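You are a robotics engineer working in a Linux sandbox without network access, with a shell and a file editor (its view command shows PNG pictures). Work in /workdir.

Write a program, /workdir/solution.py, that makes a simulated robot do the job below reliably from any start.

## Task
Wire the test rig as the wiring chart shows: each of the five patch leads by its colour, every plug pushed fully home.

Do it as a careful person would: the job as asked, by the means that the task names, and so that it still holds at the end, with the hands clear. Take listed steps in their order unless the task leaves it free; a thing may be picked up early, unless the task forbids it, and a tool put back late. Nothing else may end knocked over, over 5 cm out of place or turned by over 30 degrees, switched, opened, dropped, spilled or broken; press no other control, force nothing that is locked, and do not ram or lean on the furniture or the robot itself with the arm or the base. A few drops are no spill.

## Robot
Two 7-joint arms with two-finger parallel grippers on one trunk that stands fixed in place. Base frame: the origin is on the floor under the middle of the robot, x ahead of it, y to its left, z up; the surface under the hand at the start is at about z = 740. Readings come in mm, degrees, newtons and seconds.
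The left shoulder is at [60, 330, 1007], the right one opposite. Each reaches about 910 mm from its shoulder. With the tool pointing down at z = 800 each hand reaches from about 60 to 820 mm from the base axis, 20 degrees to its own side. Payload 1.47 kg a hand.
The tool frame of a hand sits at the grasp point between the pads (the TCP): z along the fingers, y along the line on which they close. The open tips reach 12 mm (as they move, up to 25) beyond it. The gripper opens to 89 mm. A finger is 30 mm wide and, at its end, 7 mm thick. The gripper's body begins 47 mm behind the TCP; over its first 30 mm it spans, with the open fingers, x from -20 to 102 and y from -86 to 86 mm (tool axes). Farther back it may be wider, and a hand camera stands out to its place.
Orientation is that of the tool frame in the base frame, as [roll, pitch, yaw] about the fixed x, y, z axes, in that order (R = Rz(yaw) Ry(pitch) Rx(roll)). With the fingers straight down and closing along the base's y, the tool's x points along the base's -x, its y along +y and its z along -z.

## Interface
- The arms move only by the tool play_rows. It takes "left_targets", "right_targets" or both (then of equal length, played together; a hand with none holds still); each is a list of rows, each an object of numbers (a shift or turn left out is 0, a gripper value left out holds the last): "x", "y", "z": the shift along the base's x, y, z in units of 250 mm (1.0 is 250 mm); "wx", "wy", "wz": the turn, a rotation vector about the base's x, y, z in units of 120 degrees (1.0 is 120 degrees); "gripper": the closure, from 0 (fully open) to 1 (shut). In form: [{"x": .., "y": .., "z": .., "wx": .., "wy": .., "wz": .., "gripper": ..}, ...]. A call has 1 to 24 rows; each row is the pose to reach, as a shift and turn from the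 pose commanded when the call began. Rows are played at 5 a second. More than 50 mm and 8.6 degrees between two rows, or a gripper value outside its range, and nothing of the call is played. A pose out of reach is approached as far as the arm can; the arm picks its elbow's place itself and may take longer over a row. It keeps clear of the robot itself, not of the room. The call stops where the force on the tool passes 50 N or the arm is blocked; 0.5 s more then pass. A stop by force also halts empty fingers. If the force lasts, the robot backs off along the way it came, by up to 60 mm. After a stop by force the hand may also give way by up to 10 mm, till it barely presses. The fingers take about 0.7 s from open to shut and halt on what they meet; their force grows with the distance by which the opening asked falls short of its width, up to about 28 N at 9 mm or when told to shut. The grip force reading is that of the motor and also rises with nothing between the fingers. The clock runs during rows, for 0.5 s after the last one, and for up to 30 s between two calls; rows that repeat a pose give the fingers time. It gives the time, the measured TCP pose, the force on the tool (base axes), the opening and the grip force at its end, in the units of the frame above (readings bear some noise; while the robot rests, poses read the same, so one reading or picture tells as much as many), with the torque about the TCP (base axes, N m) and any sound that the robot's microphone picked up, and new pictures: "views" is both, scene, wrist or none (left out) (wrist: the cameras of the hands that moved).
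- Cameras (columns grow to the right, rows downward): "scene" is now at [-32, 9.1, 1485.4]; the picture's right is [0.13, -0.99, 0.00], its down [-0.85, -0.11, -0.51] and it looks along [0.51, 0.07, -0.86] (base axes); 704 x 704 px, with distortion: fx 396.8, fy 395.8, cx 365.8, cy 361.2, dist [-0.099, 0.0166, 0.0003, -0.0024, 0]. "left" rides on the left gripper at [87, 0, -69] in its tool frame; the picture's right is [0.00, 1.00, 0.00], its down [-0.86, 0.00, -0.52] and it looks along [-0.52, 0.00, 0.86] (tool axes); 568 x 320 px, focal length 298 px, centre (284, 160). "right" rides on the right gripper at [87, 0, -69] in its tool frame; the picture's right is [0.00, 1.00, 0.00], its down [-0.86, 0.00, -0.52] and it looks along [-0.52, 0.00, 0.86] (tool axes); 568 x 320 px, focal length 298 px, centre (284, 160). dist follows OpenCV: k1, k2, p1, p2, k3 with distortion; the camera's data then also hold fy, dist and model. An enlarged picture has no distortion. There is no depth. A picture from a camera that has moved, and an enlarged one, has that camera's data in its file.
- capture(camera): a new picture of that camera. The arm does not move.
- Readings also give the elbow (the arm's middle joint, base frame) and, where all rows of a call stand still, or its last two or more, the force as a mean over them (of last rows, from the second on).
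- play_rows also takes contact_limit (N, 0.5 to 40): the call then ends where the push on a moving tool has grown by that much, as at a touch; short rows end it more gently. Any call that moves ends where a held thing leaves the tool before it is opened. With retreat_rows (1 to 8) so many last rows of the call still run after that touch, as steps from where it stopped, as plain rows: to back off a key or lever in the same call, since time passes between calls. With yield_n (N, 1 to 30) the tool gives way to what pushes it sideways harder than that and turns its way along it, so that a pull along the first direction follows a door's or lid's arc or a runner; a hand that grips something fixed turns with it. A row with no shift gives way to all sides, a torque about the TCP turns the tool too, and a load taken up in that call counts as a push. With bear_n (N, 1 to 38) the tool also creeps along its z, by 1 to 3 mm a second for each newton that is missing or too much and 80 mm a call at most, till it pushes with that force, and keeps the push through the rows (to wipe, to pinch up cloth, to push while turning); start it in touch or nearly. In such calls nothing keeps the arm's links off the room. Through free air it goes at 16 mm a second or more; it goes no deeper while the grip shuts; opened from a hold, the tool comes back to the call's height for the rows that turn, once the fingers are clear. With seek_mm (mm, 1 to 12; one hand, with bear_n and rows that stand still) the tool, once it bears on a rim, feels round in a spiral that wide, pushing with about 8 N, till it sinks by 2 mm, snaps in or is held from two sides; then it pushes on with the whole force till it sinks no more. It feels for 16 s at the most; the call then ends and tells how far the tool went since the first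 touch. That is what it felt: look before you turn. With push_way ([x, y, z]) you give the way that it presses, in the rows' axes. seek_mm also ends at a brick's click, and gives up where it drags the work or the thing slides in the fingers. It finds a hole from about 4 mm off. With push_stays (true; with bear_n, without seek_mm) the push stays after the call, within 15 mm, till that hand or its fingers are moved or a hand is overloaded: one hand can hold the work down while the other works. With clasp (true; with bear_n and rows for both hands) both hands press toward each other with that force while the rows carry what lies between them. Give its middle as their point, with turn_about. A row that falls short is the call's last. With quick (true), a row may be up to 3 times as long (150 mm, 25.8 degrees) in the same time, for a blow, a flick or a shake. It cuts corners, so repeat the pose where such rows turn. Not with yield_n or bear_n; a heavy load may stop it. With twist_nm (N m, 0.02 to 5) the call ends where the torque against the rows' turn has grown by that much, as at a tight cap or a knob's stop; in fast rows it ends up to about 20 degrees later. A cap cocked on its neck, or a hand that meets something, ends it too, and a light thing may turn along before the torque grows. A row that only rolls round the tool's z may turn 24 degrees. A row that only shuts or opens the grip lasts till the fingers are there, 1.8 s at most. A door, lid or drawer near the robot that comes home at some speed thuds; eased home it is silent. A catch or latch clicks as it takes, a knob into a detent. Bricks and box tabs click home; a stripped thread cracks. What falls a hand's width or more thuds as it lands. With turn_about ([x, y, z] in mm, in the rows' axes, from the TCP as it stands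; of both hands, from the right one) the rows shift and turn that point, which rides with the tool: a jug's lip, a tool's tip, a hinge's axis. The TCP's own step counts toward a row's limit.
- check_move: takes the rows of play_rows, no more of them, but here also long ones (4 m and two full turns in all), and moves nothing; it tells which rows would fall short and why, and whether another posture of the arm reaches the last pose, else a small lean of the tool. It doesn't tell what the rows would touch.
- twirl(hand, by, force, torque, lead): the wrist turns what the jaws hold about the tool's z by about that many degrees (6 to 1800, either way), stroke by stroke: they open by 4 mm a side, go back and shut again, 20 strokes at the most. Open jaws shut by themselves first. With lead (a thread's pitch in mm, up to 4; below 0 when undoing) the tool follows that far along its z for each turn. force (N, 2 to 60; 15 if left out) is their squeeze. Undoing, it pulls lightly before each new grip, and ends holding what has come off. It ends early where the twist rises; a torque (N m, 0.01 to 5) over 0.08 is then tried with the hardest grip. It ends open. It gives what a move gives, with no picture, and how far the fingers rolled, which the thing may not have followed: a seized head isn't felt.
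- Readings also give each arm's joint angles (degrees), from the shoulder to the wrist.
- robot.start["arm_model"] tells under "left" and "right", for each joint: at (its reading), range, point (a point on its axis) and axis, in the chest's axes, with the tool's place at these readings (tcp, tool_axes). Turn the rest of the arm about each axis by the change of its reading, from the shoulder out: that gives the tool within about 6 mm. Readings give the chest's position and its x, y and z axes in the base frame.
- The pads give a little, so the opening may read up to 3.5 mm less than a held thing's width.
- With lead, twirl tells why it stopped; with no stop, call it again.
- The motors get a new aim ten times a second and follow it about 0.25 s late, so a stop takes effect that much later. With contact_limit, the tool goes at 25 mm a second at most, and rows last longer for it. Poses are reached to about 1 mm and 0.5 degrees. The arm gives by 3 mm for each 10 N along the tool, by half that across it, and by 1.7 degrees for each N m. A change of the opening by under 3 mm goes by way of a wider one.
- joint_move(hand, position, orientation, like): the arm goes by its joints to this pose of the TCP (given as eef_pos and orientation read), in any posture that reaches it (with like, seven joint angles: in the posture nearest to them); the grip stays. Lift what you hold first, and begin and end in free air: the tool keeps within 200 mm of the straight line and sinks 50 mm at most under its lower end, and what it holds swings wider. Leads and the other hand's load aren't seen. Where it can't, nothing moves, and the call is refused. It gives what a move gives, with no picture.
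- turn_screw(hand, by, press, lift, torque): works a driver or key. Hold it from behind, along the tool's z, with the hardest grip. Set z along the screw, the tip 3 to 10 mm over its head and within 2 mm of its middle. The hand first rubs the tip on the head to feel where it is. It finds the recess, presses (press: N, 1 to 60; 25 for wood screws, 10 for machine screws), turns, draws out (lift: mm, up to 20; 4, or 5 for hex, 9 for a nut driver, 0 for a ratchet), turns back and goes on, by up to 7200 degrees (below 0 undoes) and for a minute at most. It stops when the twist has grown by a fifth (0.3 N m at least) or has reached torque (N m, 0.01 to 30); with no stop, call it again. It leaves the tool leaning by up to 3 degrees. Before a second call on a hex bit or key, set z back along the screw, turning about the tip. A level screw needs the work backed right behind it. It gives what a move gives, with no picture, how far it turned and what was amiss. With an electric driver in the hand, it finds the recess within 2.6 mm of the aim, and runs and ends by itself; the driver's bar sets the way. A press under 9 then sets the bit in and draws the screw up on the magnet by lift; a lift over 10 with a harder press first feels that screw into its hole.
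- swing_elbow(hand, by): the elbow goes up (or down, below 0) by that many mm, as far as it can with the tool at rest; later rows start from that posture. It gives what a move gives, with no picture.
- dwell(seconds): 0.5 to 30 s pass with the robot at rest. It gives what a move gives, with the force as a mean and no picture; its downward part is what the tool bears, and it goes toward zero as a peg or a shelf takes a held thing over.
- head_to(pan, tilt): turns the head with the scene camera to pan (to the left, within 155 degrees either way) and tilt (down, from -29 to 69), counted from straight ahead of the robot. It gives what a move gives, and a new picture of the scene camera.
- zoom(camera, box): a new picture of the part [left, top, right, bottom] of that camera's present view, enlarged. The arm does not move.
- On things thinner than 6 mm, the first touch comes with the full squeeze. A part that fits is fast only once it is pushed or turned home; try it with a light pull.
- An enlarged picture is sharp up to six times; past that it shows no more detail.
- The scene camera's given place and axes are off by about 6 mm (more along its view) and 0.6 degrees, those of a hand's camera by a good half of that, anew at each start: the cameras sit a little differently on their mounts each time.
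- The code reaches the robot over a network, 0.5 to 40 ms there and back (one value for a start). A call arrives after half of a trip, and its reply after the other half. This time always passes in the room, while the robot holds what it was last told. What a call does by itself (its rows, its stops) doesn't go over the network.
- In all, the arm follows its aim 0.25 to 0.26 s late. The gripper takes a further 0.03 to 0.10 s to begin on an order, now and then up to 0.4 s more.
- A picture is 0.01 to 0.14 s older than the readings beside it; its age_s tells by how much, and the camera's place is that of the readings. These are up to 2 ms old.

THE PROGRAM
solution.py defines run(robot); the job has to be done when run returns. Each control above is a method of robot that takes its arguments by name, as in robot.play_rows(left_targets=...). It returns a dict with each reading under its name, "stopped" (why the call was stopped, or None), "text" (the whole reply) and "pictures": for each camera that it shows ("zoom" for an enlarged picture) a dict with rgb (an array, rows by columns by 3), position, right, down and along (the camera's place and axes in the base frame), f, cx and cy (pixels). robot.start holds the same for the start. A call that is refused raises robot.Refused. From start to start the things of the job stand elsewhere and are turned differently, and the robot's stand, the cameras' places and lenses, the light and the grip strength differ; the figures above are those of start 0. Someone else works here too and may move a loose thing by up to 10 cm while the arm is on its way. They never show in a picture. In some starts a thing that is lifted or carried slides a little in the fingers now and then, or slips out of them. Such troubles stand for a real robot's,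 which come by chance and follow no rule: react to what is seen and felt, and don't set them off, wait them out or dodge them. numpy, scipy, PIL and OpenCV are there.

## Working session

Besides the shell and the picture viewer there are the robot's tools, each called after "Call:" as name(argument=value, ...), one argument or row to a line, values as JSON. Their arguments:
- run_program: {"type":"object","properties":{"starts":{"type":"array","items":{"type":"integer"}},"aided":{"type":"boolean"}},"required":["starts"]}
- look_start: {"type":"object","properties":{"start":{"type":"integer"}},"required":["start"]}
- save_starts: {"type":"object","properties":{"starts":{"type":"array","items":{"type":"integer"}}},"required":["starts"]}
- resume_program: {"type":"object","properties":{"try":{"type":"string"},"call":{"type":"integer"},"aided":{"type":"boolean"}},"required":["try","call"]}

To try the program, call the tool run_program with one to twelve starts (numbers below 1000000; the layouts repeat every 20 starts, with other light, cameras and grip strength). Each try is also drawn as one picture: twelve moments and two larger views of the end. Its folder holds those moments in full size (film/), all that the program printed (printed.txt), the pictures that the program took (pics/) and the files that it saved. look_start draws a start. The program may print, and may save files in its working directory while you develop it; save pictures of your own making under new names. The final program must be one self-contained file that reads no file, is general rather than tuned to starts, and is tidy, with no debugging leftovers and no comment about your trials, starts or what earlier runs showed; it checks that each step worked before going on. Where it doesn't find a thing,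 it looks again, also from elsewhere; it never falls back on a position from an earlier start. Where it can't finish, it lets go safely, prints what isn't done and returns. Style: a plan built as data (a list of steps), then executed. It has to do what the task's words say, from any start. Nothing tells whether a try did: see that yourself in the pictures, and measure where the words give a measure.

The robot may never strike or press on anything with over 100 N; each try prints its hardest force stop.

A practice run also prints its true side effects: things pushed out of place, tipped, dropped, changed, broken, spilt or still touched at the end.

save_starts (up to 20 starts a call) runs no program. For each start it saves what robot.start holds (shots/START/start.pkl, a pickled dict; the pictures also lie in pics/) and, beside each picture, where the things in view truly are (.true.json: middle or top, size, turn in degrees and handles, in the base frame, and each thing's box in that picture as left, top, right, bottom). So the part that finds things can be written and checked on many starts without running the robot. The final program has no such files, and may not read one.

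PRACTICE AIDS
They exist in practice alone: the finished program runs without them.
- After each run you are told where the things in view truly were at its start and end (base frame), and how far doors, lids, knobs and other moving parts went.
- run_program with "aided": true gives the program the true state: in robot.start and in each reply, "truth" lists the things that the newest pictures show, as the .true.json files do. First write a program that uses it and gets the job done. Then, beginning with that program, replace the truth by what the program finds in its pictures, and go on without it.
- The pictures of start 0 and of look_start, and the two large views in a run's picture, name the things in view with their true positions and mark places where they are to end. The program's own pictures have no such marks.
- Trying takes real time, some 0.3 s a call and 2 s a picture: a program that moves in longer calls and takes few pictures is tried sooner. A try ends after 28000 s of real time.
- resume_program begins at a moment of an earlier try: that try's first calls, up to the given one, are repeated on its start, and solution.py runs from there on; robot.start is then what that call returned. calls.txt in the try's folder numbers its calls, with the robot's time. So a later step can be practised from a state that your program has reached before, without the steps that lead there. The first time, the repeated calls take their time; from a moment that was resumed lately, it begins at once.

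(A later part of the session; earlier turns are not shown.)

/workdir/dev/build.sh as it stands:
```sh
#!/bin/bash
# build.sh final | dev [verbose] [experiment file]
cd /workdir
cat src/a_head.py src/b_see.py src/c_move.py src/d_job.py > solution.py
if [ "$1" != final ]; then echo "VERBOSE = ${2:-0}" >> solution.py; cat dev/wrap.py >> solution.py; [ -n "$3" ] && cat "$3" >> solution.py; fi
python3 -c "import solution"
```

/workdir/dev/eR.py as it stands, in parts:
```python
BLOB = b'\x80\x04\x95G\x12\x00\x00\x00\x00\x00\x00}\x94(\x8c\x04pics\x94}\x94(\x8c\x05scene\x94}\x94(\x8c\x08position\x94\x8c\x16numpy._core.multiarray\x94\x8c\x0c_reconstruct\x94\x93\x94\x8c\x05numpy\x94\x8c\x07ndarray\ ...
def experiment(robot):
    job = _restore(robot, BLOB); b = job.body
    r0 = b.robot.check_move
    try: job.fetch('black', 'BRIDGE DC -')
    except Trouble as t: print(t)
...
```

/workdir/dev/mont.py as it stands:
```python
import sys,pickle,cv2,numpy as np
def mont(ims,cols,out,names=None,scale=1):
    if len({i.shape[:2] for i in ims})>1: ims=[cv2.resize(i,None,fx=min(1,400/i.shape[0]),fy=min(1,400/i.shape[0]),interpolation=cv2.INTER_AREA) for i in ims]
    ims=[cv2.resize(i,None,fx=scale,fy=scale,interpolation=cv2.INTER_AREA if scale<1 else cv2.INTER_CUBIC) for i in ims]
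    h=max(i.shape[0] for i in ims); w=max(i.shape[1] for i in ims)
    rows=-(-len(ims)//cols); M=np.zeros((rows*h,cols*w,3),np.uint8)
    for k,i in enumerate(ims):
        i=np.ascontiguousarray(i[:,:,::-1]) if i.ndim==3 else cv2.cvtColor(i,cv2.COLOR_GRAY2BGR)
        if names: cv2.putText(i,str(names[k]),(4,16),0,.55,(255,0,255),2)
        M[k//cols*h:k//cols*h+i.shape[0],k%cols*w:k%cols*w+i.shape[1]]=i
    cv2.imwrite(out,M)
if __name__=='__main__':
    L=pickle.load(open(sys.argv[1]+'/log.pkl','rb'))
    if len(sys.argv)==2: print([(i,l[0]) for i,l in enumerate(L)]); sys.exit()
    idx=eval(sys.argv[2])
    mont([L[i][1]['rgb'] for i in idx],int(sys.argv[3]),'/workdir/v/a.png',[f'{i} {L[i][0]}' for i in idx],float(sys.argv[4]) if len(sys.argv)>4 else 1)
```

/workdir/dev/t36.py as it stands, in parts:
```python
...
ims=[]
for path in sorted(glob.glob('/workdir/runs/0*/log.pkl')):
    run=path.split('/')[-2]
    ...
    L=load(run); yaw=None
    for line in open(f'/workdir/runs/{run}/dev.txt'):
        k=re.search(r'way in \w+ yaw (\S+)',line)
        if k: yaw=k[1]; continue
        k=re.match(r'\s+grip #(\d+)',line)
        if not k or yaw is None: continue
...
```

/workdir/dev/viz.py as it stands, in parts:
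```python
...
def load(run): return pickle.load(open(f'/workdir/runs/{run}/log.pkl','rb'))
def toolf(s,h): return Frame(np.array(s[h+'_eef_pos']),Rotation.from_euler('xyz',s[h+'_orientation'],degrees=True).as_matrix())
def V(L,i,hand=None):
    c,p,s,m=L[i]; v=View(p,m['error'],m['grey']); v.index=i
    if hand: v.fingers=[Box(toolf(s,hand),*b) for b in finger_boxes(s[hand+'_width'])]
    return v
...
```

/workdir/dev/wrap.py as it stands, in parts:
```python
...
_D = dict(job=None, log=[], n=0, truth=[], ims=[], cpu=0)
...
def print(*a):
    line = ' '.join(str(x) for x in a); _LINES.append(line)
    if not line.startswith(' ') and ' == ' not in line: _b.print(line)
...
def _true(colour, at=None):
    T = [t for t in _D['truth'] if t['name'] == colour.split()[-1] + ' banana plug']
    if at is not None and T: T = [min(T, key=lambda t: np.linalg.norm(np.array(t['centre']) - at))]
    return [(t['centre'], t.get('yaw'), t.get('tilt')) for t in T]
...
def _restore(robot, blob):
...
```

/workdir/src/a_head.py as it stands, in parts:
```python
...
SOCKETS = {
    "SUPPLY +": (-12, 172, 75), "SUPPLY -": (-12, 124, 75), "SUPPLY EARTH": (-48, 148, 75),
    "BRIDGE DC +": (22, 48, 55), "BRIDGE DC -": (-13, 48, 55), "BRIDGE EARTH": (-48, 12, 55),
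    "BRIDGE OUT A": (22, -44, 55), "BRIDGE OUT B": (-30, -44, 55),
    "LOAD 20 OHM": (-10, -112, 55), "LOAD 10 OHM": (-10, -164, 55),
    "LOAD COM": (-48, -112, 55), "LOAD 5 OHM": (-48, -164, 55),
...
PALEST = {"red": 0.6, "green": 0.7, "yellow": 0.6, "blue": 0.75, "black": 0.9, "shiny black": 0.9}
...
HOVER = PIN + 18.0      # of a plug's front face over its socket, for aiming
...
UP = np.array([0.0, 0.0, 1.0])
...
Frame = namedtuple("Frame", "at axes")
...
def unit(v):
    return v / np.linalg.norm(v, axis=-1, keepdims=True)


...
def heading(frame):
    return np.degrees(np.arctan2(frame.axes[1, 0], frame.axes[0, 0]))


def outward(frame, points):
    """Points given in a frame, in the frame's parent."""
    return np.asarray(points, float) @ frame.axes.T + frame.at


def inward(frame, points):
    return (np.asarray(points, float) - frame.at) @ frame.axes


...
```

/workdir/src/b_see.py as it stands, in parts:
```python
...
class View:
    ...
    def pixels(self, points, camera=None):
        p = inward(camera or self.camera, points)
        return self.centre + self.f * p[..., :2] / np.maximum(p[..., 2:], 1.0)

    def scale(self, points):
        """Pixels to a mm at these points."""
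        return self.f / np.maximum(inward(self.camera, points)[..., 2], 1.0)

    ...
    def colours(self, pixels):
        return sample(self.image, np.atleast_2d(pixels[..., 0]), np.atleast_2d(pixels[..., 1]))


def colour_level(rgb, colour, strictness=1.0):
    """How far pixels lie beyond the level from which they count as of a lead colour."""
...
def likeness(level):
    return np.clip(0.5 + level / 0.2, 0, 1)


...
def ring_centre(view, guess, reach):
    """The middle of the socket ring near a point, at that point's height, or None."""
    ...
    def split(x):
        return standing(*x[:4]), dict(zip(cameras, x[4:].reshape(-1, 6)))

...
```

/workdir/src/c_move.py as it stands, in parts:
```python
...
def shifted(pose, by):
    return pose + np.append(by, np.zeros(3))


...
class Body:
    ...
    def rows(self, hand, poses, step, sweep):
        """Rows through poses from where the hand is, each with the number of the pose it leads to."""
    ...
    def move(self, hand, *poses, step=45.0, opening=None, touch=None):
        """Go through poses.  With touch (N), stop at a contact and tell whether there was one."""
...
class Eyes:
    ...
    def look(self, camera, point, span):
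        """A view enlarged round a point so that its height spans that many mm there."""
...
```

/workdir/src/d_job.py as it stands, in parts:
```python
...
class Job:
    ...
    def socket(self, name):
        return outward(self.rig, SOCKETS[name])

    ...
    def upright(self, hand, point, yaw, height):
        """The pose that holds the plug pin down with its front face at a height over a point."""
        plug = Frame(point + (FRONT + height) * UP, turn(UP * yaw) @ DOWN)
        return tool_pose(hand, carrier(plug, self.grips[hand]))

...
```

View /workdir/v/a.png

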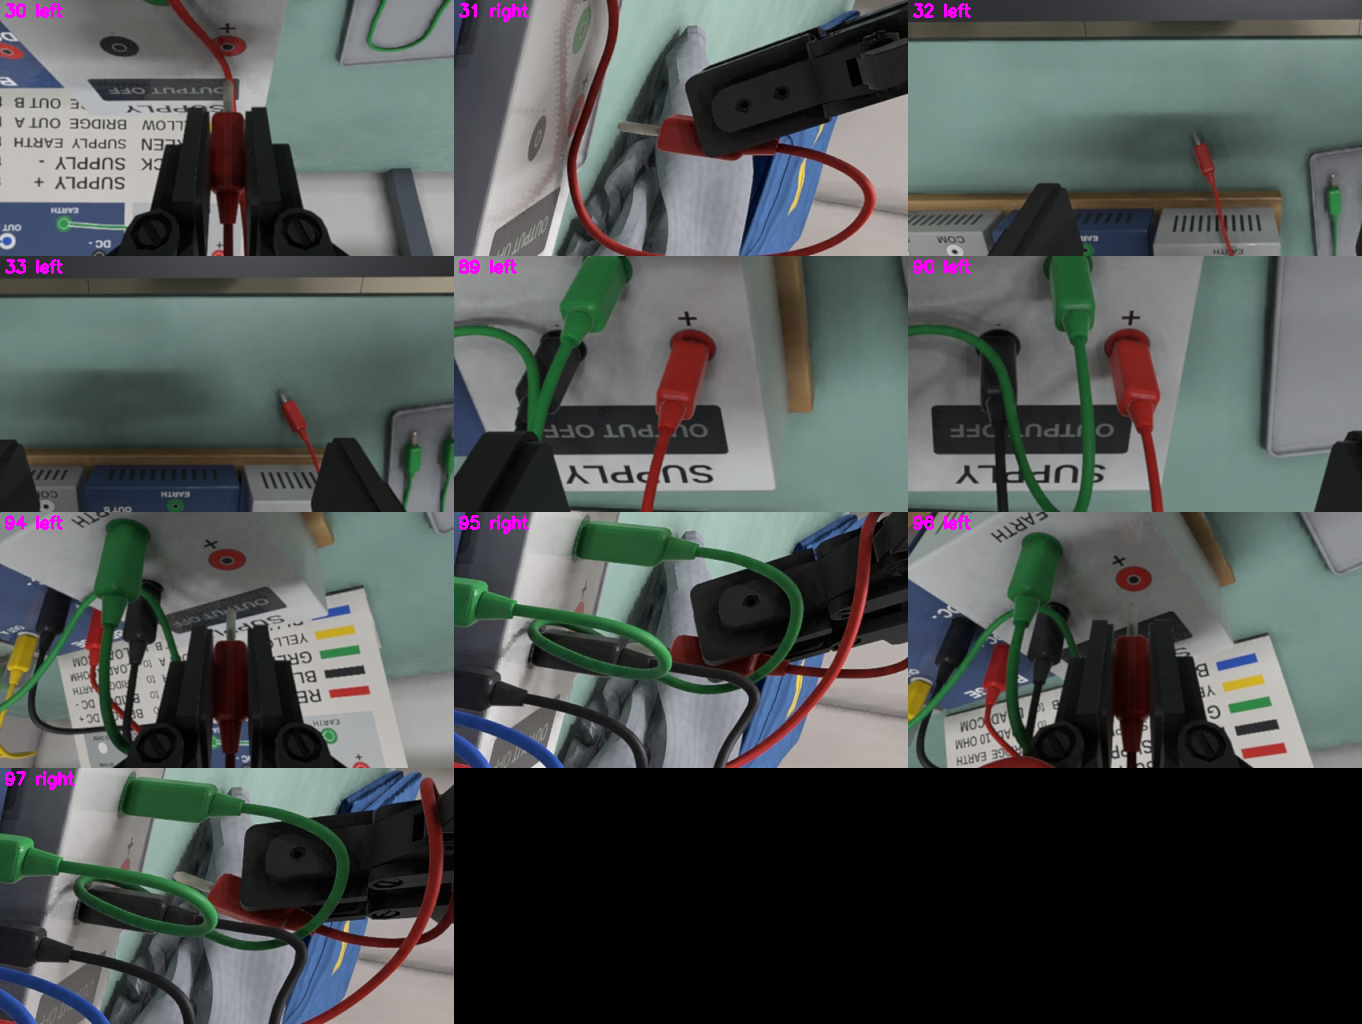

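```bash
cd /workdir; cat dev/e6.py; cat dev/viz.py; grep -n "inspect ()" -A60 runs/025_start156/dev.txt | cut -c1-200 | grep -v "standing #.*\(black\|blue\|green\|yellow\)" | head -90
```

```text
def experiment(robot):
    job = Job(robot)
    for step in PREPARATION: attempt(job, *step)
    plan = job.wiring_plan()
    attempt(job, *plan[0])
    attempt(job, 'lay_again', *plan[0][1:])
    attempt(job, *plan[1])
    attempt(job, *plan[2])
    attempt(job, 'lay_again', *plan[2][1:])
    attempt(job, *plan[3])
    attempt(job, *plan[4])
    attempt(job, 'lay_again', *plan[4][1:])
    attempt(job, *plan[5])
    attempt(job, 'inspect')
import sys,pickle,time; sys.path.insert(0,'/workdir/dev')
from mont import mont
for f in ('src/a_head','src/b_see','src/c_move','src/d_job'): exec(open(f'/workdir/{f}.py').read(),globals())
_w=open('/workdir/dev/wrap.py').read(); exec(_w[:_w.index('_call0 =')],globals())
desc,overlay=_desc,_overlay
def load(run): return pickle.load(open(f'/workdir/runs/{run}/log.pkl','rb'))
def toolf(s,h): return Frame(np.array(s[h+'_eef_pos']),Rotation.from_euler('xyz',s[h+'_orientation'],degrees=True).as_matrix())
def V(L,i,hand=None):
    c,p,s,m=L[i]; v=View(p,m['error'],m['grey']); v.index=i
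    if hand: v.fingers=[Box(toolf(s,hand),*b) for b in finger_boxes(s[hand+'_width'])]
    return v
from builtins import print
168:554.1 call 334 == inspect () cpu 81
169-  rig now [413.5  -7.5 740.3] -1.81
172-  standing #72 red ([0.5, 0.3, 3.3], [0.9, 0.74, 0.0, 0.3])
173-559.0 call 341 == examine ('SUPPLY +',) cpu 85
174-  standing #76 red ([0.4, 0.0, 4.2], [0.94, 0.94])
175-  standing #72 red ([-0.2, 0.4, 0.0], [0.76, 0.06, 0.0, 0.77])
182-578.2 call 348 == connect ('red', 'SUPPLY +') cpu 91
183-578.2 call 348 == examine ('SUPPLY +',) cpu 91
184-  standing #78 red ([0.4, -0.0, 4.6], [0.93, 0.94])
185-  refit #80 c[406.7, 164.7, 831.5] psi -49 tilt 0.6 roll 2 [0.92] true [([408.0, 164.0, 830.0], -50.0, 0)]
186-  closed left pose [394.0, 177.0, 852.0, -45.0, 0.0, -29.0] nominal [-6.5  0.  24.3] held [-6.8 -0.  23.8] w 13.1 true [([408.0, 165.0, 830.0], -45.0, 2)]
187-   pressed 20 clearance 3.9 False sunk 3.3 F [-6.3, 3.8, 18.9] T [-0.15, -0.04, -0.05]
188-   pressed 20 clearance 3.5 False sunk 1.9 F [-6.9, 5.9, 20.4] T [-0.15, -0.07, -0.01]
189-   pressed 22 clearance 3.7 False sunk 2.1 F [-5.0, 5.5, 21.4] T [-0.16, -0.14, -0.02]
190-   pressed 22 clearance 2.5 False sunk 3.0 F [-5.2, 5.5, 20.5] T [-0.19, -0.11, 0.02]
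191-   pressed 25 clearance 4.0 False sunk 2.0 F [-7.0, 6.8, 26.1] T [-0.26, -0.16, -0.02]
192-   pressed 22 clearance 4.5 False sunk 1.7 F [-5.1, 4.5, 21.9] T [-0.18, -0.08, 0.01]
193-  after SUPPLY + [406.9 164.8 815.3] [([437.0, 39.0, 807.0], 179.0, 0), ([408.0, 164.0, 829.0], -43.0, 2)]
194-connect red SUPPLY +: the red plug was not felt to go home in SUPPLY +
195-635.6 call 393 == recover () cpu 93
196-637.9 call 395 == park ('left',) cpu 93
197-641.5 call 397 == connect ('red', 'SUPPLY +') cpu 93
198-641.5 call 397 == examine ('SUPPLY +',) cpu 93
199-  standing #81 red ([0.7, 0.1, 4.0], [0.89, 0.89])
200-  refit #83 c[407.1, 164.7, 830.9] psi 13 tilt 1.3 roll -34 [0.89] true [([408.0, 164.0, 829.0], -43.0, 2)]
201-  closed left pose [395.0, 178.0, 852.0, -47.0, -1.0, -29.0] nominal [-6.5  0.  24.3] held [-6.5  0.  25.1] w 13.2 true [([408.0, 164.0, 829.0], -47.0, 1)]
202-   pressed 20 clearance 5.1 False sunk 2.8 F [-4.4, 3.5, 18.7] T [-0.14, -0.12, -0.04]
203-   pressed 20 clearance 3.1 False sunk 2.3 F [-4.8, 4.3, 18.2] T [-0.11, -0.09, -0.05]
204-   pressed 22 clearance 3.5 False sunk 2.3 F [-6.5, 5.6, 21.9] T [-0.18, -0.08, -0.03]
205-   pressed 22 clearance 4.5 False sunk 2.0 F [-5.9, 4.2, 21.4] T [-0.2, -0.08, -0.09]
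206-   pressed 25 clearance 4.3 False sunk 2.3 F [-6.8, 6.5, 24.2] T [-0.23, -0.17, 0.01]
207-   pressed 22 clearance 3.4 False sunk 2.2 F [-5.6, 4.9, 21.8] T [-0.2, -0.09, -0.02]
208-  after SUPPLY + [406.9 164.8 815.3] [([437.0, 39.0, 807.0], 179.0, 0), ([408.0, 164.0, 829.0], -46.0, 2)]
209-connect red SUPPLY +: the red plug was not felt to go home in SUPPLY +
210-697.8 call 442 == recover () cpu 94
211-700.2 call 444 == park ('left',) cpu 94
212-703.9 call 446 == connect ('red', 'SUPPLY +') cpu 94
213-703.9 call 446 == examine ('SUPPLY +',) cpu 94
214-  standing #84 red ([0.9, -0.1, 3.9], [0.88, 0.8])
215-  refit #86 c[407.3, 164.7, 830.3] psi 25 tilt 1.3 roll -20 [0.9] true [([408.0, 164.0, 829.0], -46.0, 2)]
216-  closed left pose [395.0, 178.0, 851.0, -46.0, -1.0, -30.0] nominal [-6.5  0.  24.3] held [-6.2  0.  25.2] w 13.4 true [([408.0, 164.0, 829.0], -44.0, 2)]
217-   pressed 20 clearance 5.2 False sunk 2.4 F [-5.2, 5.0, 20.7] T [-0.16, -0.12, -0.03]
218-   pressed 20 clearance 2.7 False sunk 3.2 F [-7.5, 5.0, 19.5] T [-0.12, -0.08, -0.01]
219-   pressed 22 clearance 3.9 False sunk 2.2 F [-5.7, 4.6, 21.5] T [-0.15, -0.12, -0.03]
220-   pressed 22 clearance 4.4 False sunk 1.9 F [-9.1, 4.4, 23.2] T [-0.14, -0.01, -0.05]
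221-   pressed 25 clearance 4.0 False sunk 2.2 F [-7.5, 4.1, 25.4] T [-0.12, -0.06, -0.02]
222-   pressed 22 clearance 4.3 False sunk 1.9 F [-7.1, 5.5, 23.3] T [-0.1, 0.0, -0.03]
223-  after SUPPLY + [406.9 164.8 815.3] [([437.0, 39.0, 807.0], 180.0, 0), ([408.0, 164.0, 829.0], -48.0, 2)]
224-connect red SUPPLY +: the red plug was not felt to go home in SUPPLY +
225-759.8 call 490 == recover () cpu 95
226-763.0 call 492 == park ('left',) cpu 95
227-766.7 call 494 == connect ('red', 'SUPPLY +') cpu 95
228-766.7 call 494 == examine ('SUPPLY +',) cpu 95
--
261:898.7 call 597 == inspect () cpu 98
262-  rig now [413.5  -7.5 740.3] -1.81
265-  standing #96 red ([-0.3, 0.4, 0.1], [0.77, 0.07, 0.0, 0.73])
272-  standing #96 red ([0.6, -0.2, -0.3], [0.76, 0.78, 0.0, 0.4])
273-All five leads are connected.
274-calls 604 pictures 100 cpu 108
```

```bash
cd /workdir; cat > dev/t37.py <<'E'
# the lead's colour round the socket in the hover pictures
from viz import *
import glob,re
ims=[]; rows=[]
for path in sorted(glob.glob('/workdir/runs/0*/log.pkl')):
    run=path.split('/')[-2]
    if run[:3] not in sys.argv[1].split(','): continue
    L=load(run); yaw=None
    for line in open(f'/workdir/runs/{run}/dev.txt'):
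        k=re.search(r'way in \w+ yaw (\S+)',line)
        if k: yaw=k[1]; continue
        k=re.match(r'\s+grip #(\d+)',line)
        if not k or yaw is None: continue
        i=int(k[1]); m=L[i][3]; st=m['step']; colour,socket=st[1:]
        first=colour not in m['seated'].values()
        rig=Frame(*m['rig']); point=outward(rig,SOCKETS[socket]); v=V(L,i,L[i][0])
        ring=ring_centre(v,point,4); c=point if ring is None else ring
        a=np.radians(np.arange(0,360,4)); circ=np.stack([np.cos(a),np.sin(a),0*a],1)
        P=c+np.array([9.5,10,10.5,11])[:,None,None]*circ
        like=likeness(colour_level(v.colours(v.pixels(P)),colour,PALEST[colour]))
        prof=like.mean(0)
        # lateral place of the cable, in front of the socket
        tool=toolf(L[i][2],L[i][0]); lat=unit(tool.axes[:,1]*[1,1,0]); fwd=np.cross(lat,UP)
        t=np.arange(-60,60.1,1); Q=c+np.array([-12,-11,-10])[:,None,None]*fwd+t[:,None]*lat
        lk=likeness(colour_level(v.colours(v.pixels(Q)),colour,1)).mean(0)
        ts=t[lk>0.6]; tc=ts[np.argmin(np.abs(ts))]*np.sign(SOCKETS[socket][1]) if len(ts) else None
        others=[inward(rig,x['centre']).round()[:2].tolist() for x in m['truth'] if x['name']==colour+' banana plug' and x['centre'][2]<790]
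        rows.append((first,socket,run[:3]+'_'+run[-3:],i,yaw,round(float(prof.sum()),1),tc,others, round(float(np.degrees(np.arctan2(m['grips'][L[i][0]][1][2,2],m['grips'][L[i][0]][1][0,2]))))))
        if prof.sum()>1:
            px=v.pixels(c); k=130/(30*v.scale(c)); M=np.array([[k,0,130-k*px[0]],[0,k,130-k*px[1]]])
            im=cv2.warpAffine(L[i][1]['rgb'],M,(260,260))
            cv2.putText(im,f'{run[:3]}_{run[-3:]} {i} y{yaw} {prof.sum():.1f} {int(first)}',(3,14),0,.5,(255,0,255),2); ims.append(im)
        yaw=None
for r in sorted(rows,key=lambda r:(r[0],r[1],float(r[4]))):
    if r[0] or r[5]>1: print(*r)
if ims: mont(ims,6,'v/a.png')
E
python3 dev/t37.py 023,024,025,026
```

```text
False BRIDGE DC - 023_107 43 0 4.9 31.0 [] 52
False BRIDGE DC - 023_117 43 0 2.5 25.0 [] 60
False BRIDGE DC - 023_125 43 0 2.0 25.0 [] 60
False BRIDGE DC - 023_130 43 0 4.1 27.0 [] 52
False BRIDGE DC - 024_167 43 0 1.4 None [] 60
False BRIDGE DC - 026_102 49 15 1.7 33.0 [] 60
False BRIDGE OUT B 023_102 68 0 8.5 None [] 45
False BRIDGE OUT B 023_123 53 0 3.3 None [] 52
False BRIDGE OUT B 023_124 53 0 3.0 None [] 52
False BRIDGE OUT B 023_125 55 0 3.9 None [] 52
False BRIDGE OUT B 023_126 102 0 4.4 None [] 52
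False BRIDGE OUT B 023_128 78 0 4.2 None [] 52
False BRIDGE OUT B 024_148 67 0 4.5 None [] 52
False BRIDGE OUT B 024_149 81 0 2.2 None [] 52
False BRIDGE OUT B 024_152 53 0 12.0 None [] 45
False BRIDGE OUT B 024_155 59 0 8.2 None [] 45
False BRIDGE OUT B 024_156 55 0 3.0 None [] 52
False BRIDGE OUT B 024_158 53 0 6.6 None [] 45
False BRIDGE OUT B 024_161 64 0 3.6 None [] 52
False BRIDGE OUT B 025_161 53 0 2.5 None [] 52
False BRIDGE OUT B 026_102 59 0 3.7 None [] 52
False BRIDGE OUT B 026_121 71 0 9.5 None [] 45
False BRIDGE OUT B 026_126 59 0 11.1 None [] 45
False BRIDGE OUT B 026_153 65 0 4.7 None [] 52
False BRIDGE OUT B 026_156 53 0 7.7 None [] 45
False BRIDGE OUT B 026_161 53 0 1.6 None [] 60
True BRIDGE DC + 024_149 35 0 19.7 None [[-159.0, 69.0]] 60
True BRIDGE DC + 023_102 35 30 0.0 None [[-113.0, 154.0]] 60
True BRIDGE DC - 023_126 61 0 0.0 None [[-114.0, 74.0]] 60
True BRIDGE DC - 023_126 84 0 0.0 22.0 [[-169.0, 51.0]] 60
True LOAD 10 OHM 023_102 18 0 0.0 None [[-131.0, -71.0]] 60
True LOAD 10 OHM 023_123 18 0 0.0 None [[-129.0, -26.0]] 60
True LOAD 10 OHM 023_124 18 0 0.0 None [[-125.0, -21.0]] 60
True LOAD 10 OHM 023_128 18 0 0.0 None [[-133.0, -31.0]] 60
True LOAD 10 OHM 024_140 18 0 0.0 None [[-114.0, -6.0]] 60
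True LOAD 10 OHM 024_148 18 0 0.0 None [[-141.0, -41.0]] 60
True LOAD 10 OHM 024_149 18 0 0.0 None [[-133.0, -53.0]] 60
True LOAD 10 OHM 024_153 18 0 0.0 35.0 [[-167.0, -136.0]] 60
True LOAD 10 OHM 025_104 18 0 0.0 None [[-128.0, -22.0]] 60
True LOAD 10 OHM 026_102 18 0 0.0 None [[-126.0, -21.0]] 60
True LOAD 10 OHM 026_121 18 0 0.0 None [[-127.0, -26.0]] 60
True LOAD 10 OHM 026_126 18 0 0.0 None [[-140.0, -57.0]] 60
True LOAD 10 OHM 026_140 18 0 0.0 None [[-126.0, -25.0]] 60
True LOAD 10 OHM 026_153 18 0 0.0 None [[-135.0, -52.0]] 60
True LOAD 10 OHM 026_156 18 0 0.0 None [[-104.0, -74.0]] 60
True LOAD 10 OHM 026_161 18 0 0.0 None [[-119.0, -69.0]] 60
True LOAD 10 OHM 023_121 18 15 0.0 None [[-132.0, -39.0]] 60
True LOAD 10 OHM 023_125 18 15 0.0 None [[-134.0, -63.0]] 52
True LOAD 10 OHM 023_126 18 15 0.0 None [[-111.0, -19.0]] 60
True LOAD 10 OHM 023_139 18 15 0.0 None [[-142.0, -43.0]] 60
True LOAD 10 OHM 024_126 18 15 0.0 -59.0 [[-130.0, -56.0]] 60
True LOAD 10 OHM 024_151 18 15 0.0 None [[-120.0, -20.0]] 60
True LOAD 10 OHM 024_152 18 15 0.0 None [[-125.0, -16.0]] 60
True LOAD 10 OHM 024_155 18 15 0.0 None [[-133.0, -58.0]] 52
True LOAD 10 OHM 024_156 18 15 9.2 2.0 [[-155.0, -168.0]] 60
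True LOAD 10 OHM 024_158 18 15 0.0 None [[-125.0, -28.0]] 60
True LOAD 10 OHM 024_161 18 15 0.0 None [[-121.0, -71.0]] 60
True LOAD 10 OHM 025_156 18 15 0.0 None [[-129.0, -29.0]] 60
True LOAD 10 OHM 025_161 18 15 0.0 -55.0 [[-92.0, 7.0]] 60
True LOAD 10 OHM 026_167 18 15 0.0 -51.0 [[-136.0, -66.0]] 60
True LOAD 10 OHM 023_107 18 30 0.0 -40.0 [[-102.0, 0.0]] 60
True LOAD 10 OHM 023_114 18 30 0.0 -48.0 [[-132.0, -46.0]] 60
True LOAD 10 OHM 023_117 18 30 0.0 None [[-130.0, -37.0]] 60
True LOAD 10 OHM 023_130 18 30 0.0 -48.0 [[-115.0, -70.0]] 60
True LOAD 10 OHM 024_167 18 30 0.0 -31.0 [[-132.0, -58.0]] 60
True LOAD 10 OHM 025_110 18 30 0.0 -47.0 [[-122.0, -57.0]] 60
True LOAD COM 023_102 63 0 0.0 None [[-126.0, -19.0]] 60
True LOAD COM 023_123 48 0 0.0 None [[-128.0, -32.0]] 60
True LOAD COM 023_124 48 0 0.0 -59.0 [[-131.0, -30.0]] 60
True LOAD COM 023_128 73 0 0.0 None [[-126.0, -27.0]] 60
True LOAD COM 024_140 48 0 0.0 None [[-126.0, -24.0]] 60
True LOAD COM 024_148 62 0 0.0 None [[-134.0, -23.0]] 60
True LOAD COM 024_149 76 0 0.0 None [[-124.0, -26.0]] 60
True LOAD COM 024_153 56 0 0.0 -58.0 [[-127.0, -21.0]] 60
True LOAD COM 024_155 54 0 0.0 None [[-145.0, -24.0]] 60
True LOAD COM 024_156 50 0 0.0 None [[-126.0, -19.0]] 60
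True LOAD COM 025_104 50 0 0.0 -23.0 [[-193.0, -120.0]] 60
True LOAD COM 025_156 54 0 0.0 None [[-131.0, -24.0]] 60
True LOAD COM 026_102 54 0 0.0 None [[-136.0, -23.0]] 60
True LOAD COM 026_121 66 0 0.0 None [[-131.0, -26.0]] 60
True LOAD COM 026_126 54 0 0.0 None [[-124.0, -24.0]] 60
True LOAD COM 026_140 60 0 0.0 None [[-135.0, -22.0]] 60
True LOAD COM 026_153 60 0 0.0 None [[-142.0, -17.0]] 60
True LOAD COM 026_156 48 0 0.0 None [[-126.0, -19.0]] 60
True LOAD COM 026_161 48 0 0.0 None [[-125.0, -17.0]] 60
True LOAD COM 023_121 73 15 0.0 -49.0 [[-126.0, -26.0]] 60
True LOAD COM 023_125 48 15 0.0 -60.0 [[-138.0, -21.0]] 60
True LOAD COM 023_126 97 15 0.0 -55.0 [[-136.0, -28.0]] 60
True LOAD COM 023_130 48 15 0.0 -51.0 [[-128.0, -26.0]] 60
True LOAD COM 023_139 48 15 0.0 None [[-133.0, -23.0]] 60
True LOAD COM 024_126 48 15 0.0 60.0 [[-196.0, -168.0]] 60
True LOAD COM 024_151 56 15 0.0 -56.0 [[-123.0, -33.0]] 60
True LOAD COM 024_152 48 15 0.0 None [[-125.0, -22.0]] 60
True LOAD COM 024_158 48 15 0.0 -59.0 [[-125.0, -27.0]] 60
True LOAD COM 024_161 59 15 0.0 -58.0 [[-134.0, -23.0]] 60
True LOAD COM 025_110 48 15 0.0 None [[-131.0, -23.0]] 60
True LOAD COM 025_161 48 15 0.0 None [[-123.0, -27.0]] 60
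True LOAD COM 026_167 67 15 0.0 None [[-145.0, -19.0]] 60
True LOAD COM 023_107 54 30 0.0 -51.0 [[-128.0, -21.0]] 60
True LOAD COM 023_114 56 30 0.0 -42.0 [[-114.0, -39.0]] 60
True LOAD COM 023_117 48 30 0.0 -59.0 [[-149.0, 4.0]] 60
True LOAD COM 024_167 48 30 0.0 -58.0 [[-121.0, -19.0]] 60
True SUPPLY + 023_107 28 0 0.0 None [[-140.0, 103.0]] 60
True SUPPLY + 023_114 30 0 0.0 None [[-132.0, 47.0]] 60
True SUPPLY + 023_117 28 0 0.0 -34.0 [[-136.0, 96.0]] 60
True SUPPLY + 023_123 28 0 0.0 None [[-104.0, 36.0]] 60
True SUPPLY + 023_130 28 0 0.0 None [[-133.0, 71.0]] 60
True SUPPLY + 024_149 28 0 0.0 None [[-92.0, 4.0]] 60
True SUPPLY + 024_155 28 0 0.0 None [[-131.0, 95.0]] 60
True SUPPLY + 024_158 28 0 0.0 None [[-128.0, 21.0]] 60
True SUPPLY + 024_167 28 0 0.0 -16.0 [[-128.0, 122.0]] 60
True SUPPLY + 025_110 28 0 0.0 None [[-133.0, 96.0]] 60
True SUPPLY + 026_121 28 0 0.0 None [[-140.0, 109.0]] 60
True SUPPLY + 026_126 28 0 0.0 None [[-138.0, 102.0]] 60
True SUPPLY + 026_140 28 0 0.0 None [[-144.0, 68.0]] 60
True SUPPLY + 026_153 28 0 0.0 None [[-109.0, 76.0]] 60
True SUPPLY + 026_156 28 0 0.0 None [[-139.0, 109.0]] 60
True SUPPLY + 026_161 28 0 0.0 None [[-117.0, 43.0]] 60
True SUPPLY + 026_167 30 0 16.1 -11.0 [[-128.0, 123.0]] 60
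True SUPPLY + 023_121 28 15 0.0 27.0 [[-107.0, 184.0]] 60
True SUPPLY + 023_124 28 15 0.0 -47.0 [[-139.0, 106.0]] 60
True SUPPLY + 023_125 28 15 0.0 -44.0 [[-147.0, 81.0]] 60
True SUPPLY + 023_126 28 15 0.0 -52.0 [[-133.0, 99.0]] 60
True SUPPLY + 023_128 28 15 0.0 None [[-139.0, 46.0]] 60
True SUPPLY + 023_139 28 15 0.0 28.0 [[-114.0, 112.0]] 60
True SUPPLY + 024_126 28 15 0.0 26.0 [[-120.0, 116.0]] 60
True SUPPLY + 024_140 28 15 0.0 24.0 [[-121.0, 116.0]] 60
True SUPPLY + 024_148 28 15 0.0 -35.0 [[-135.0, 111.0]] 60
True SUPPLY + 024_151 28 15 0.0 -51.0 [[-136.0, 66.0]] 60
True SUPPLY + 024_152 28 15 0.0 -25.0 [[-132.0, 109.0]] 60
True SUPPLY + 024_153 28 15 0.0 None [[-140.0, 66.0]] 60
True SUPPLY + 024_156 30 15 20.5 -9.0 [[-128.0, 114.0]] 60
True SUPPLY + 024_161 28 15 0.0 32.0 [[-118.0, 124.0]] 60
True SUPPLY + 025_104 28 15 0.0 28.0 [[-131.0, 121.0]] 60
True SUPPLY + 025_156 34 15 10.6 0.0 [[-127.0, 114.0]] 60
True SUPPLY + 025_161 28 15 0.0 -59.0 [[-133.0, 94.0]] 60
True SUPPLY + 023_102 28 30 0.0 None [[-91.0, 213.0]] 60
True SUPPLY + 026_102 28 30 0.0 33.0 [[-98.0, 226.0]] 60
True SUPPLY + 026_167 144 90 0.0 -37.0 [[-196.0, 20.0]] 60
True SUPPLY - 023_107 38 0 0.0 -43.0 [[-130.0, 48.0]] 60
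True SUPPLY - 023_114 40 0 0.0 None [[-126.0, 75.0]] 52
True SUPPLY - 023_117 38 0 0.0 -43.0 [[-120.0, 14.0]] 60
True SUPPLY - 023_121 44 0 0.0 -45.0 [[-95.0, 78.0]] 60
True SUPPLY - 023_123 38 0 0.0 -43.0 [[-149.0, 53.0]] 60
True SUPPLY - 023_124 38 0 0.2 -43.0 [[-150.0, 50.0]] 60
True SUPPLY - 023_125 38 0 0.1 48.0 [[-119.0, 42.0]] 60
True SUPPLY - 023_126 38 0 0.0 -45.0 [[-126.0, 56.0]] 60
True SUPPLY - 023_128 43 0 0.1 -44.0 [[-126.0, 60.0]] 60
True SUPPLY - 023_130 38 0 0.4 -43.0 [[-147.0, 47.0]] 60
True SUPPLY - 023_139 38 0 0.0 -43.0 [[-133.0, 67.0]] 60
True SUPPLY - 024_126 38 0 0.0 -52.0 [[-152.0, 46.0]] 60
True SUPPLY - 024_148 38 0 0.0 -43.0 [[-133.0, 50.0]] 60
True SUPPLY - 024_149 48 0 0.4 48.0 [[-122.0, 66.0]] 60
True SUPPLY - 024_151 38 0 0.0 -59.0 [[-123.0, 48.0]] 60
True SUPPLY - 024_152 38 0 0.0 -43.0 [[-133.0, 46.0]] 60
True SUPPLY - 024_153 40 0 0.0 None [[-124.0, 65.0]] 60
True SUPPLY - 024_155 38 0 0.0 -43.0 [[-127.0, 56.0]] 60
True SUPPLY - 024_156 40 0 0.1 -45.0 [[-120.0, 58.0]] 60
True SUPPLY - 024_158 38 0 0.0 -43.0 [[-126.0, 31.0]] 60
True SUPPLY - 024_161 38 0 0.0 48.0 [[-112.0, 68.0]] 60
True SUPPLY - 024_167 38 0 0.0 -43.0 [[-120.0, 57.0]] 60
True SUPPLY - 025_104 38 0 0.0 -50.0 [[-151.0, 50.0]] 60
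True SUPPLY - 025_110 38 0 0.0 -54.0 [[-123.0, 50.0]] 60
True SUPPLY - 025_156 44 0 0.0 -43.0 [[-94.0, 77.0]] 60
True SUPPLY - 025_161 38 0 0.0 -43.0 [[-128.0, 45.0]] 60
True SUPPLY - 026_121 38 0 0.0 None [[-117.0, 68.0]] 60
True SUPPLY - 026_126 38 0 0.0 None [[-111.0, 77.0]] 60
True SUPPLY - 026_140 38 0 0.0 None [[-120.0, 67.0]] 52
True SUPPLY - 026_153 38 0 0.0 None [[-95.0, 77.0]] 60
True SUPPLY - 026_156 38 0 0.0 -43.0 [[-147.0, 50.0]] 60
True SUPPLY - 026_161 38 0 0.0 -43.0 [[-116.0, 45.0]] 60
True SUPPLY - 026_167 40 0 0.0 -43.0 [[-125.0, 28.0]] 60
True SUPPLY - 024_140 38 15 0.0 -51.0 [[-156.0, 49.0]] 52
True SUPPLY - 026_102 44 15 0.0 None [[-132.0, 37.0]] 60
True SUPPLY - 023_102 53 30 0.4 None [[-135.0, 67.0]] 60
True SUPPLY EARTH 023_107 64 0 0.0 None [[-170.0, 32.0]] 60
True SUPPLY EARTH 023_114 66 0 0.0 None [[-122.0, 48.0]] 45
True SUPPLY EARTH 023_117 58 0 0.0 None [[-125.0, 56.0]] 60
True SUPPLY EARTH 023_130 58 0 0.0 None [[-133.0, 21.0]] 60
True SUPPLY EARTH 024_149 86 0 0.0 -50.0 [[-159.0, 21.0]] 60
True SUPPLY EARTH 024_155 64 0 0.0 -27.0 [[-166.0, 65.0]] 60
True SUPPLY EARTH 024_158 58 0 0.0 None [[-151.0, 25.0]] 60
True SUPPLY EARTH 024_167 58 0 0.0 None [[-118.0, 43.0]] 60
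True SUPPLY EARTH 025_110 58 0 0.0 None [[-145.0, 10.0]] 60
True SUPPLY EARTH 026_121 76 0 0.0 None [[-147.0, 30.0]] 60
True SUPPLY EARTH 026_126 64 0 0.0 None [[-146.0, 31.0]] 60
True SUPPLY EARTH 026_153 70 0 0.0 None [[-128.0, 59.0]] 60
True SUPPLY EARTH 026_156 58 0 0.0 -59.0 [[-149.0, 39.0]] 60
True SUPPLY EARTH 026_161 58 0 0.0 None [[-153.0, 35.0]] 60
True SUPPLY EARTH 026_167 77 0 0.0 -50.0 [[-118.0, -7.0]] 60
True SUPPLY EARTH 023_121 83 15 0.0 None [[-94.0, -7.0]] 60
True SUPPLY EARTH 023_123 58 15 0.0 -43.0 [[-154.0, 21.0]] 52
True SUPPLY EARTH 023_124 58 15 0.0 -42.0 [[-167.0, 17.0]] 60
True SUPPLY EARTH 023_125 60 15 0.0 -44.0 [[-156.0, 23.0]] 60
True SUPPLY EARTH 023_126 107 15 0.0 None [[-115.0, -10.0]] 60
True SUPPLY EARTH 023_128 83 15 0.0 -43.0 [[-163.0, 20.0]] 60
True SUPPLY EARTH 023_139 58 15 0.0 None [[-127.0, 55.0]] 52
True SUPPLY EARTH 024_126 58 15 0.0 -40.0 [[-160.0, 22.0]] 60
True SUPPLY EARTH 024_148 72 15 0.0 -39.0 [[-139.0, 58.0]] 60
True SUPPLY EARTH 024_151 66 15 0.0 None [[-109.0, 36.0]] 60
True SUPPLY EARTH 024_152 58 15 0.0 -51.0 [[-130.0, 54.0]] 60
True SUPPLY EARTH 024_153 72 15 0.0 -36.0 [[-210.0, 118.0]] 60
True SUPPLY EARTH 024_156 60 15 0.0 None [[-112.0, 33.0]] 60
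True SUPPLY EARTH 024_161 69 15 0.0 None [[-128.0, 55.0]] 60
True SUPPLY EARTH 025_104 60 15 0.0 -35.0 [[-150.0, 40.0]] 60
True SUPPLY EARTH 025_156 64 15 0.0 -39.0 [[-161.0, 18.0]] 60
True SUPPLY EARTH 025_161 58 15 0.0 -50.0 [[-153.0, 35.0]] 60
True SUPPLY EARTH 026_140 70 15 0.0 None [[-121.0, 44.0]] 52
True SUPPLY EARTH 024_140 58 30 0.0 -34.0 [[-145.0, 40.0]] 45
True SUPPLY EARTH 026_102 64 30 0.0 None [[-99.0, -29.0]] 60
True SUPPLY EARTH 023_102 73 45 0.0 -43.0 [[-108.0, -13.0]] 60
```

View /workdir/v/a.png

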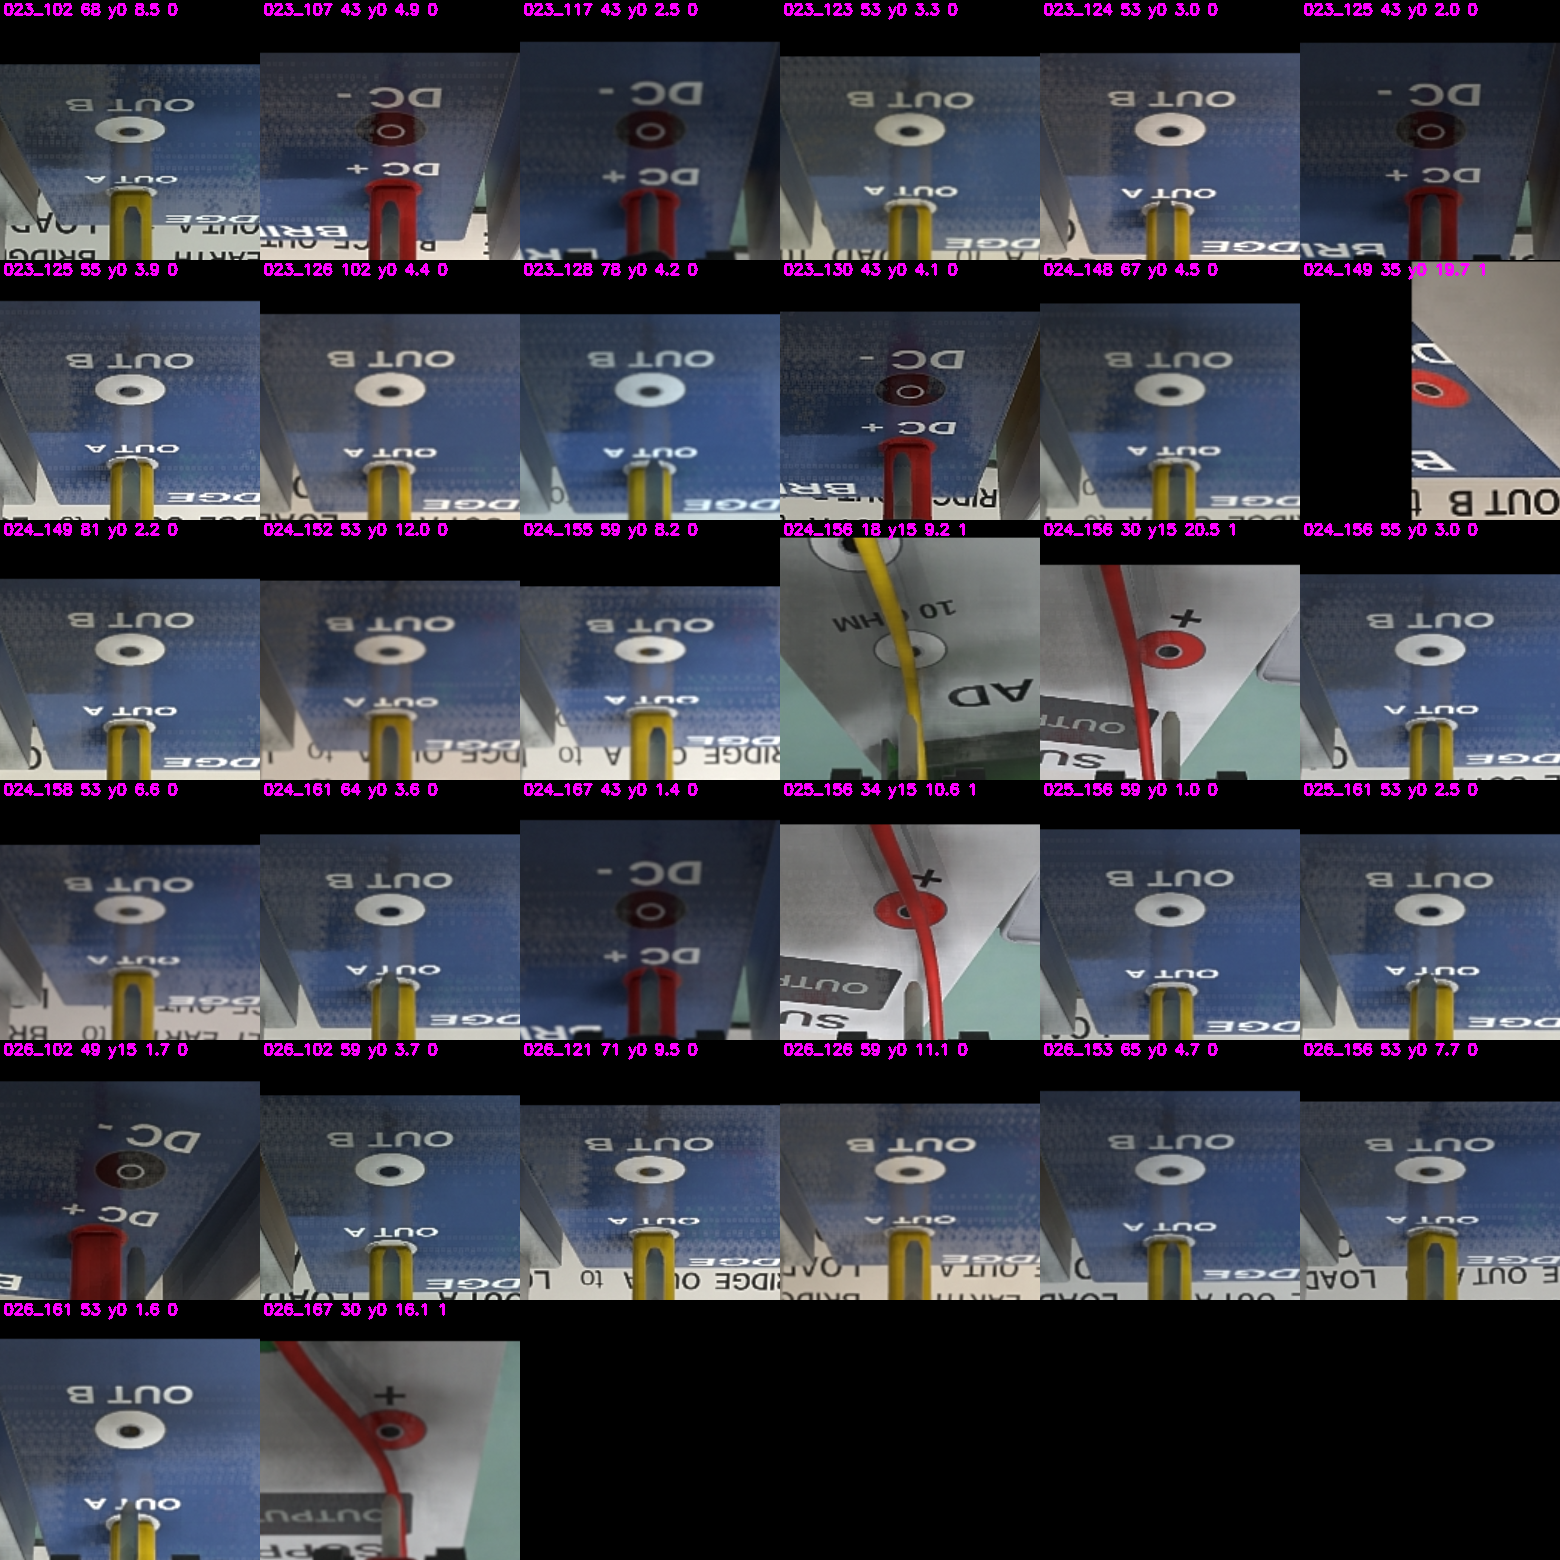

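```bash
cd /workdir; grep -l _restore dev/*.py dev/*.sh; cat dev/resume.py dev/mkres.py 2>/dev/null | head -40; sed -n '126,142p' runs/026_start167/calls.txt
```

```text
dev/e3.py
dev/e4.py
dev/eR.py
dev/wrap.py
import sys,pickle
run=sys.argv[1]; S=pickle.load(open(f'/workdir/runs/{run}/states.pkl','rb'))
calls=[l.split() for l in open(f'/workdir/runs/{run}/calls.txt') if l[0].isdigit()]
def call(s): return [c[0] for c in calls if abs(float(c[1])-s['clock'])<.11 and c[3] in ('play_rows','joint_move')]
if len(sys.argv)==2:
    for k,s in enumerate(S): print(k,s['label'],s['clock'],call(s))
else:
    s=S[int(sys.argv[2])]; print(s['label'],'resume at call',call(s))
    open('/workdir/dev/eR.py','w').write(f"BLOB = {s['state']!r}\n"+open(sys.argv[3]).read())
126 158.9 s play_rows
127 158.9 s check_move
128 163.9 s play_rows
129 167.4 s play_rows
130 171.2 s play_rows
131 171.9 s check_move
132 175.2 s play_rows
133 176.3 s dwell
134 176.3 s zoom
135 176.3 s zoom
136 178.1 s play_rows
137 178.8 s play_rows
138 179.6 s play_rows
139 181.6 s play_rows
140 183.8 s play_rows
141 185.9 s play_rows
142 187.8 s play_rows
```

```bash
cd /workdir; cat > dev/e7.py <<'E'
def experiment(robot):
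    job = _restore(robot, BLOB); hand, colour, socket = 'left', 'red', 'SUPPLY +'
    _D['step'] = ('connect', colour, socket)
    point = job.socket(socket); base = heading(job.rig)
    def see(label):
        v = [job.eyes.look(c, point + 38 * UP, 150) for c in (hand, 'right')]
        print(label, v[0].index, job.body.state['left_joint angles'], _true(colour))
    def hover(yaw, h=HOVER): return job.upright(hand, point, base + yaw, h)
    see('start')
    for yaw in (15, 30, 45, 0, -15, -30, 0):
        job.body.move(hand, hover(yaw), step=20); see(f'yaw {yaw}')
    for dy in (-40, 40):
        job.body.move(hand, shifted(hover(0), [0, dy, 0]), hover(0), step=20); see(f'dy {dy}')
E
python3 dev/mkres.py 026_start167 | head -8; python3 dev/mkres.py 026_start167 5 dev/e7.py; dev/build.sh dev 0 dev/eR.py
```

```text
python3.13: can't open file '/workdir/dev/mkres.py': [Errno 2] No such file or directory
python3.13: can't open file '/workdir/dev/mkres.py': [Errno 2] No such file or directory
```

Call:
resume_program(
  try="026_start167",
  call=132,
  aided=true,
)

```text
start 167: the program ran to its end; ended at 205 s after 24 calls; force stops 0; side effects: black patch b is still touched; picture: runs/027_start167/film.png
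truly, at the start (base frame, mm): red patch lead middle [420.0, 381.0, 748.0]; red banana plug middle [314.0, 384.0, 751.0], turned -81.0 degrees; red banana plug middle [320.0, 345.0, 751.0], turned -81.0 degrees; black patch lead middle [432.0, 305.0, 748.0]; black banana plug middle [325.0, 309.0, 751.0], turned -81.0 degrees; black banana plug middle [331.0, 270.0, 751.0], turned -81.0 degrees; green patch lead middle [443.0, 230.0, 748.0]; green banana plug middle [337.0, 234.0, 751.0], turned -81.0 degrees; green banana plug middle [343.0, 194.0, 751.0], turned -81.0 degrees; yellow patch lead middle [428.0, -381.0, 748.0]; yellow banana plug middle [337.0, -324.0, 751.0], turned -111.0 degrees; yellow banana plug middle [323.0, -362.0, 751.0], turned -111.0 degrees; blue patch lead middle [401.0, -452.0, 748.0]; blue banana plug middle [310.0, -395.0, 751.0], turned -111.0 degrees; blue banana plug middle [296.0, -433.0, 751.0], turned -111.0 degrees; test rig middle [418.0, -66.0, 783.0], turned -90.0 degrees
truly, at the end (base frame, mm): red patch lead middle [477.0, 392.0, 754.0]; red banana plug middle [513.0, 265.0, 754.0], turned -178.0 degrees; black patch lead middle [432.0, 305.0, 748.0]; black banana plug middle [325.0, 309.0, 751.0], turned -81.0 degrees; black banana plug middle [331.0, 270.0, 752.0], turned -82.0 degrees; green patch lead middle [440.0, 242.0, 748.0]; green banana plug middle [334.0, 233.0, 751.0], turned -74.0 degrees; green banana plug middle [343.0, 194.0, 751.0], turned -76.0 degrees; yellow patch lead middle [408.0, -175.0, 826.0]; yellow banana plug middle [300.0, -93.0, 755.0], turned -150.0 degrees; yellow banana plug middle [407.0, -230.0, 807.0], turned -105.0 degrees; blue patch lead middle [401.0, -452.0, 748.0];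 blue banana plug middle [310.0, -395.0, 751.0], turned -111.0 degrees; blue banana plug middle [296.0, -433.0, 751.0], turned -111.0 degrees; first lead tray middle [400.0, 300.0, 744.0], turned -81.0 degrees; second lead tray middle [371.0, -440.0, 744.0], turned -111.0 degrees
clock: 205.4
left_eef_pos: [348.8, 273.3, 775.8]
left_orientation: [-179.6, -60.2, -171.3]
left_contact_force: [0.2, 0.2, 0.5]
left_mean force: [-0.09, -0.11, 0.3]
left_torque: [0.0, -0.01, 0.02]
left_width: 13.2
left_finger_force: 27.9
left_joint angles: [132.1, -57.1, -124.1, 111.1, -20.3, 95.2, -142.2]
left_elbow: [268.8, 495.9, 1140.3]
right_eef_pos: [357.1, -424.5, 914.0]
right_orientation: [130.0, -0.1, -179.8]
right_contact_force: [-0.4, 0.9, -0.6]
right_mean force: [-0.03, 0.01, -0.19]
right_torque: [0.01, 0.0, 0.0]
right_width: 24.0
right_finger_force: 0.0
right_joint angles: [56.0, -93.6, -80.3, 133.1, -36.8, 89.4, -166.9]
right_elbow: [-60.1, -601.1, 996.2]
left joints allow a turn about the tool's z of: [70.0, -340.0]
chest position: [0.2, -0.2, 1007.0]
chest axes: [[1.0, 0.0, 0.0], [0.0, 1.0, 0.0], [0.0, 0.0, 1.0]]
head pan, tilt: [-7.5, 58.7]
calls 21 pictures 6 cpu 9
```

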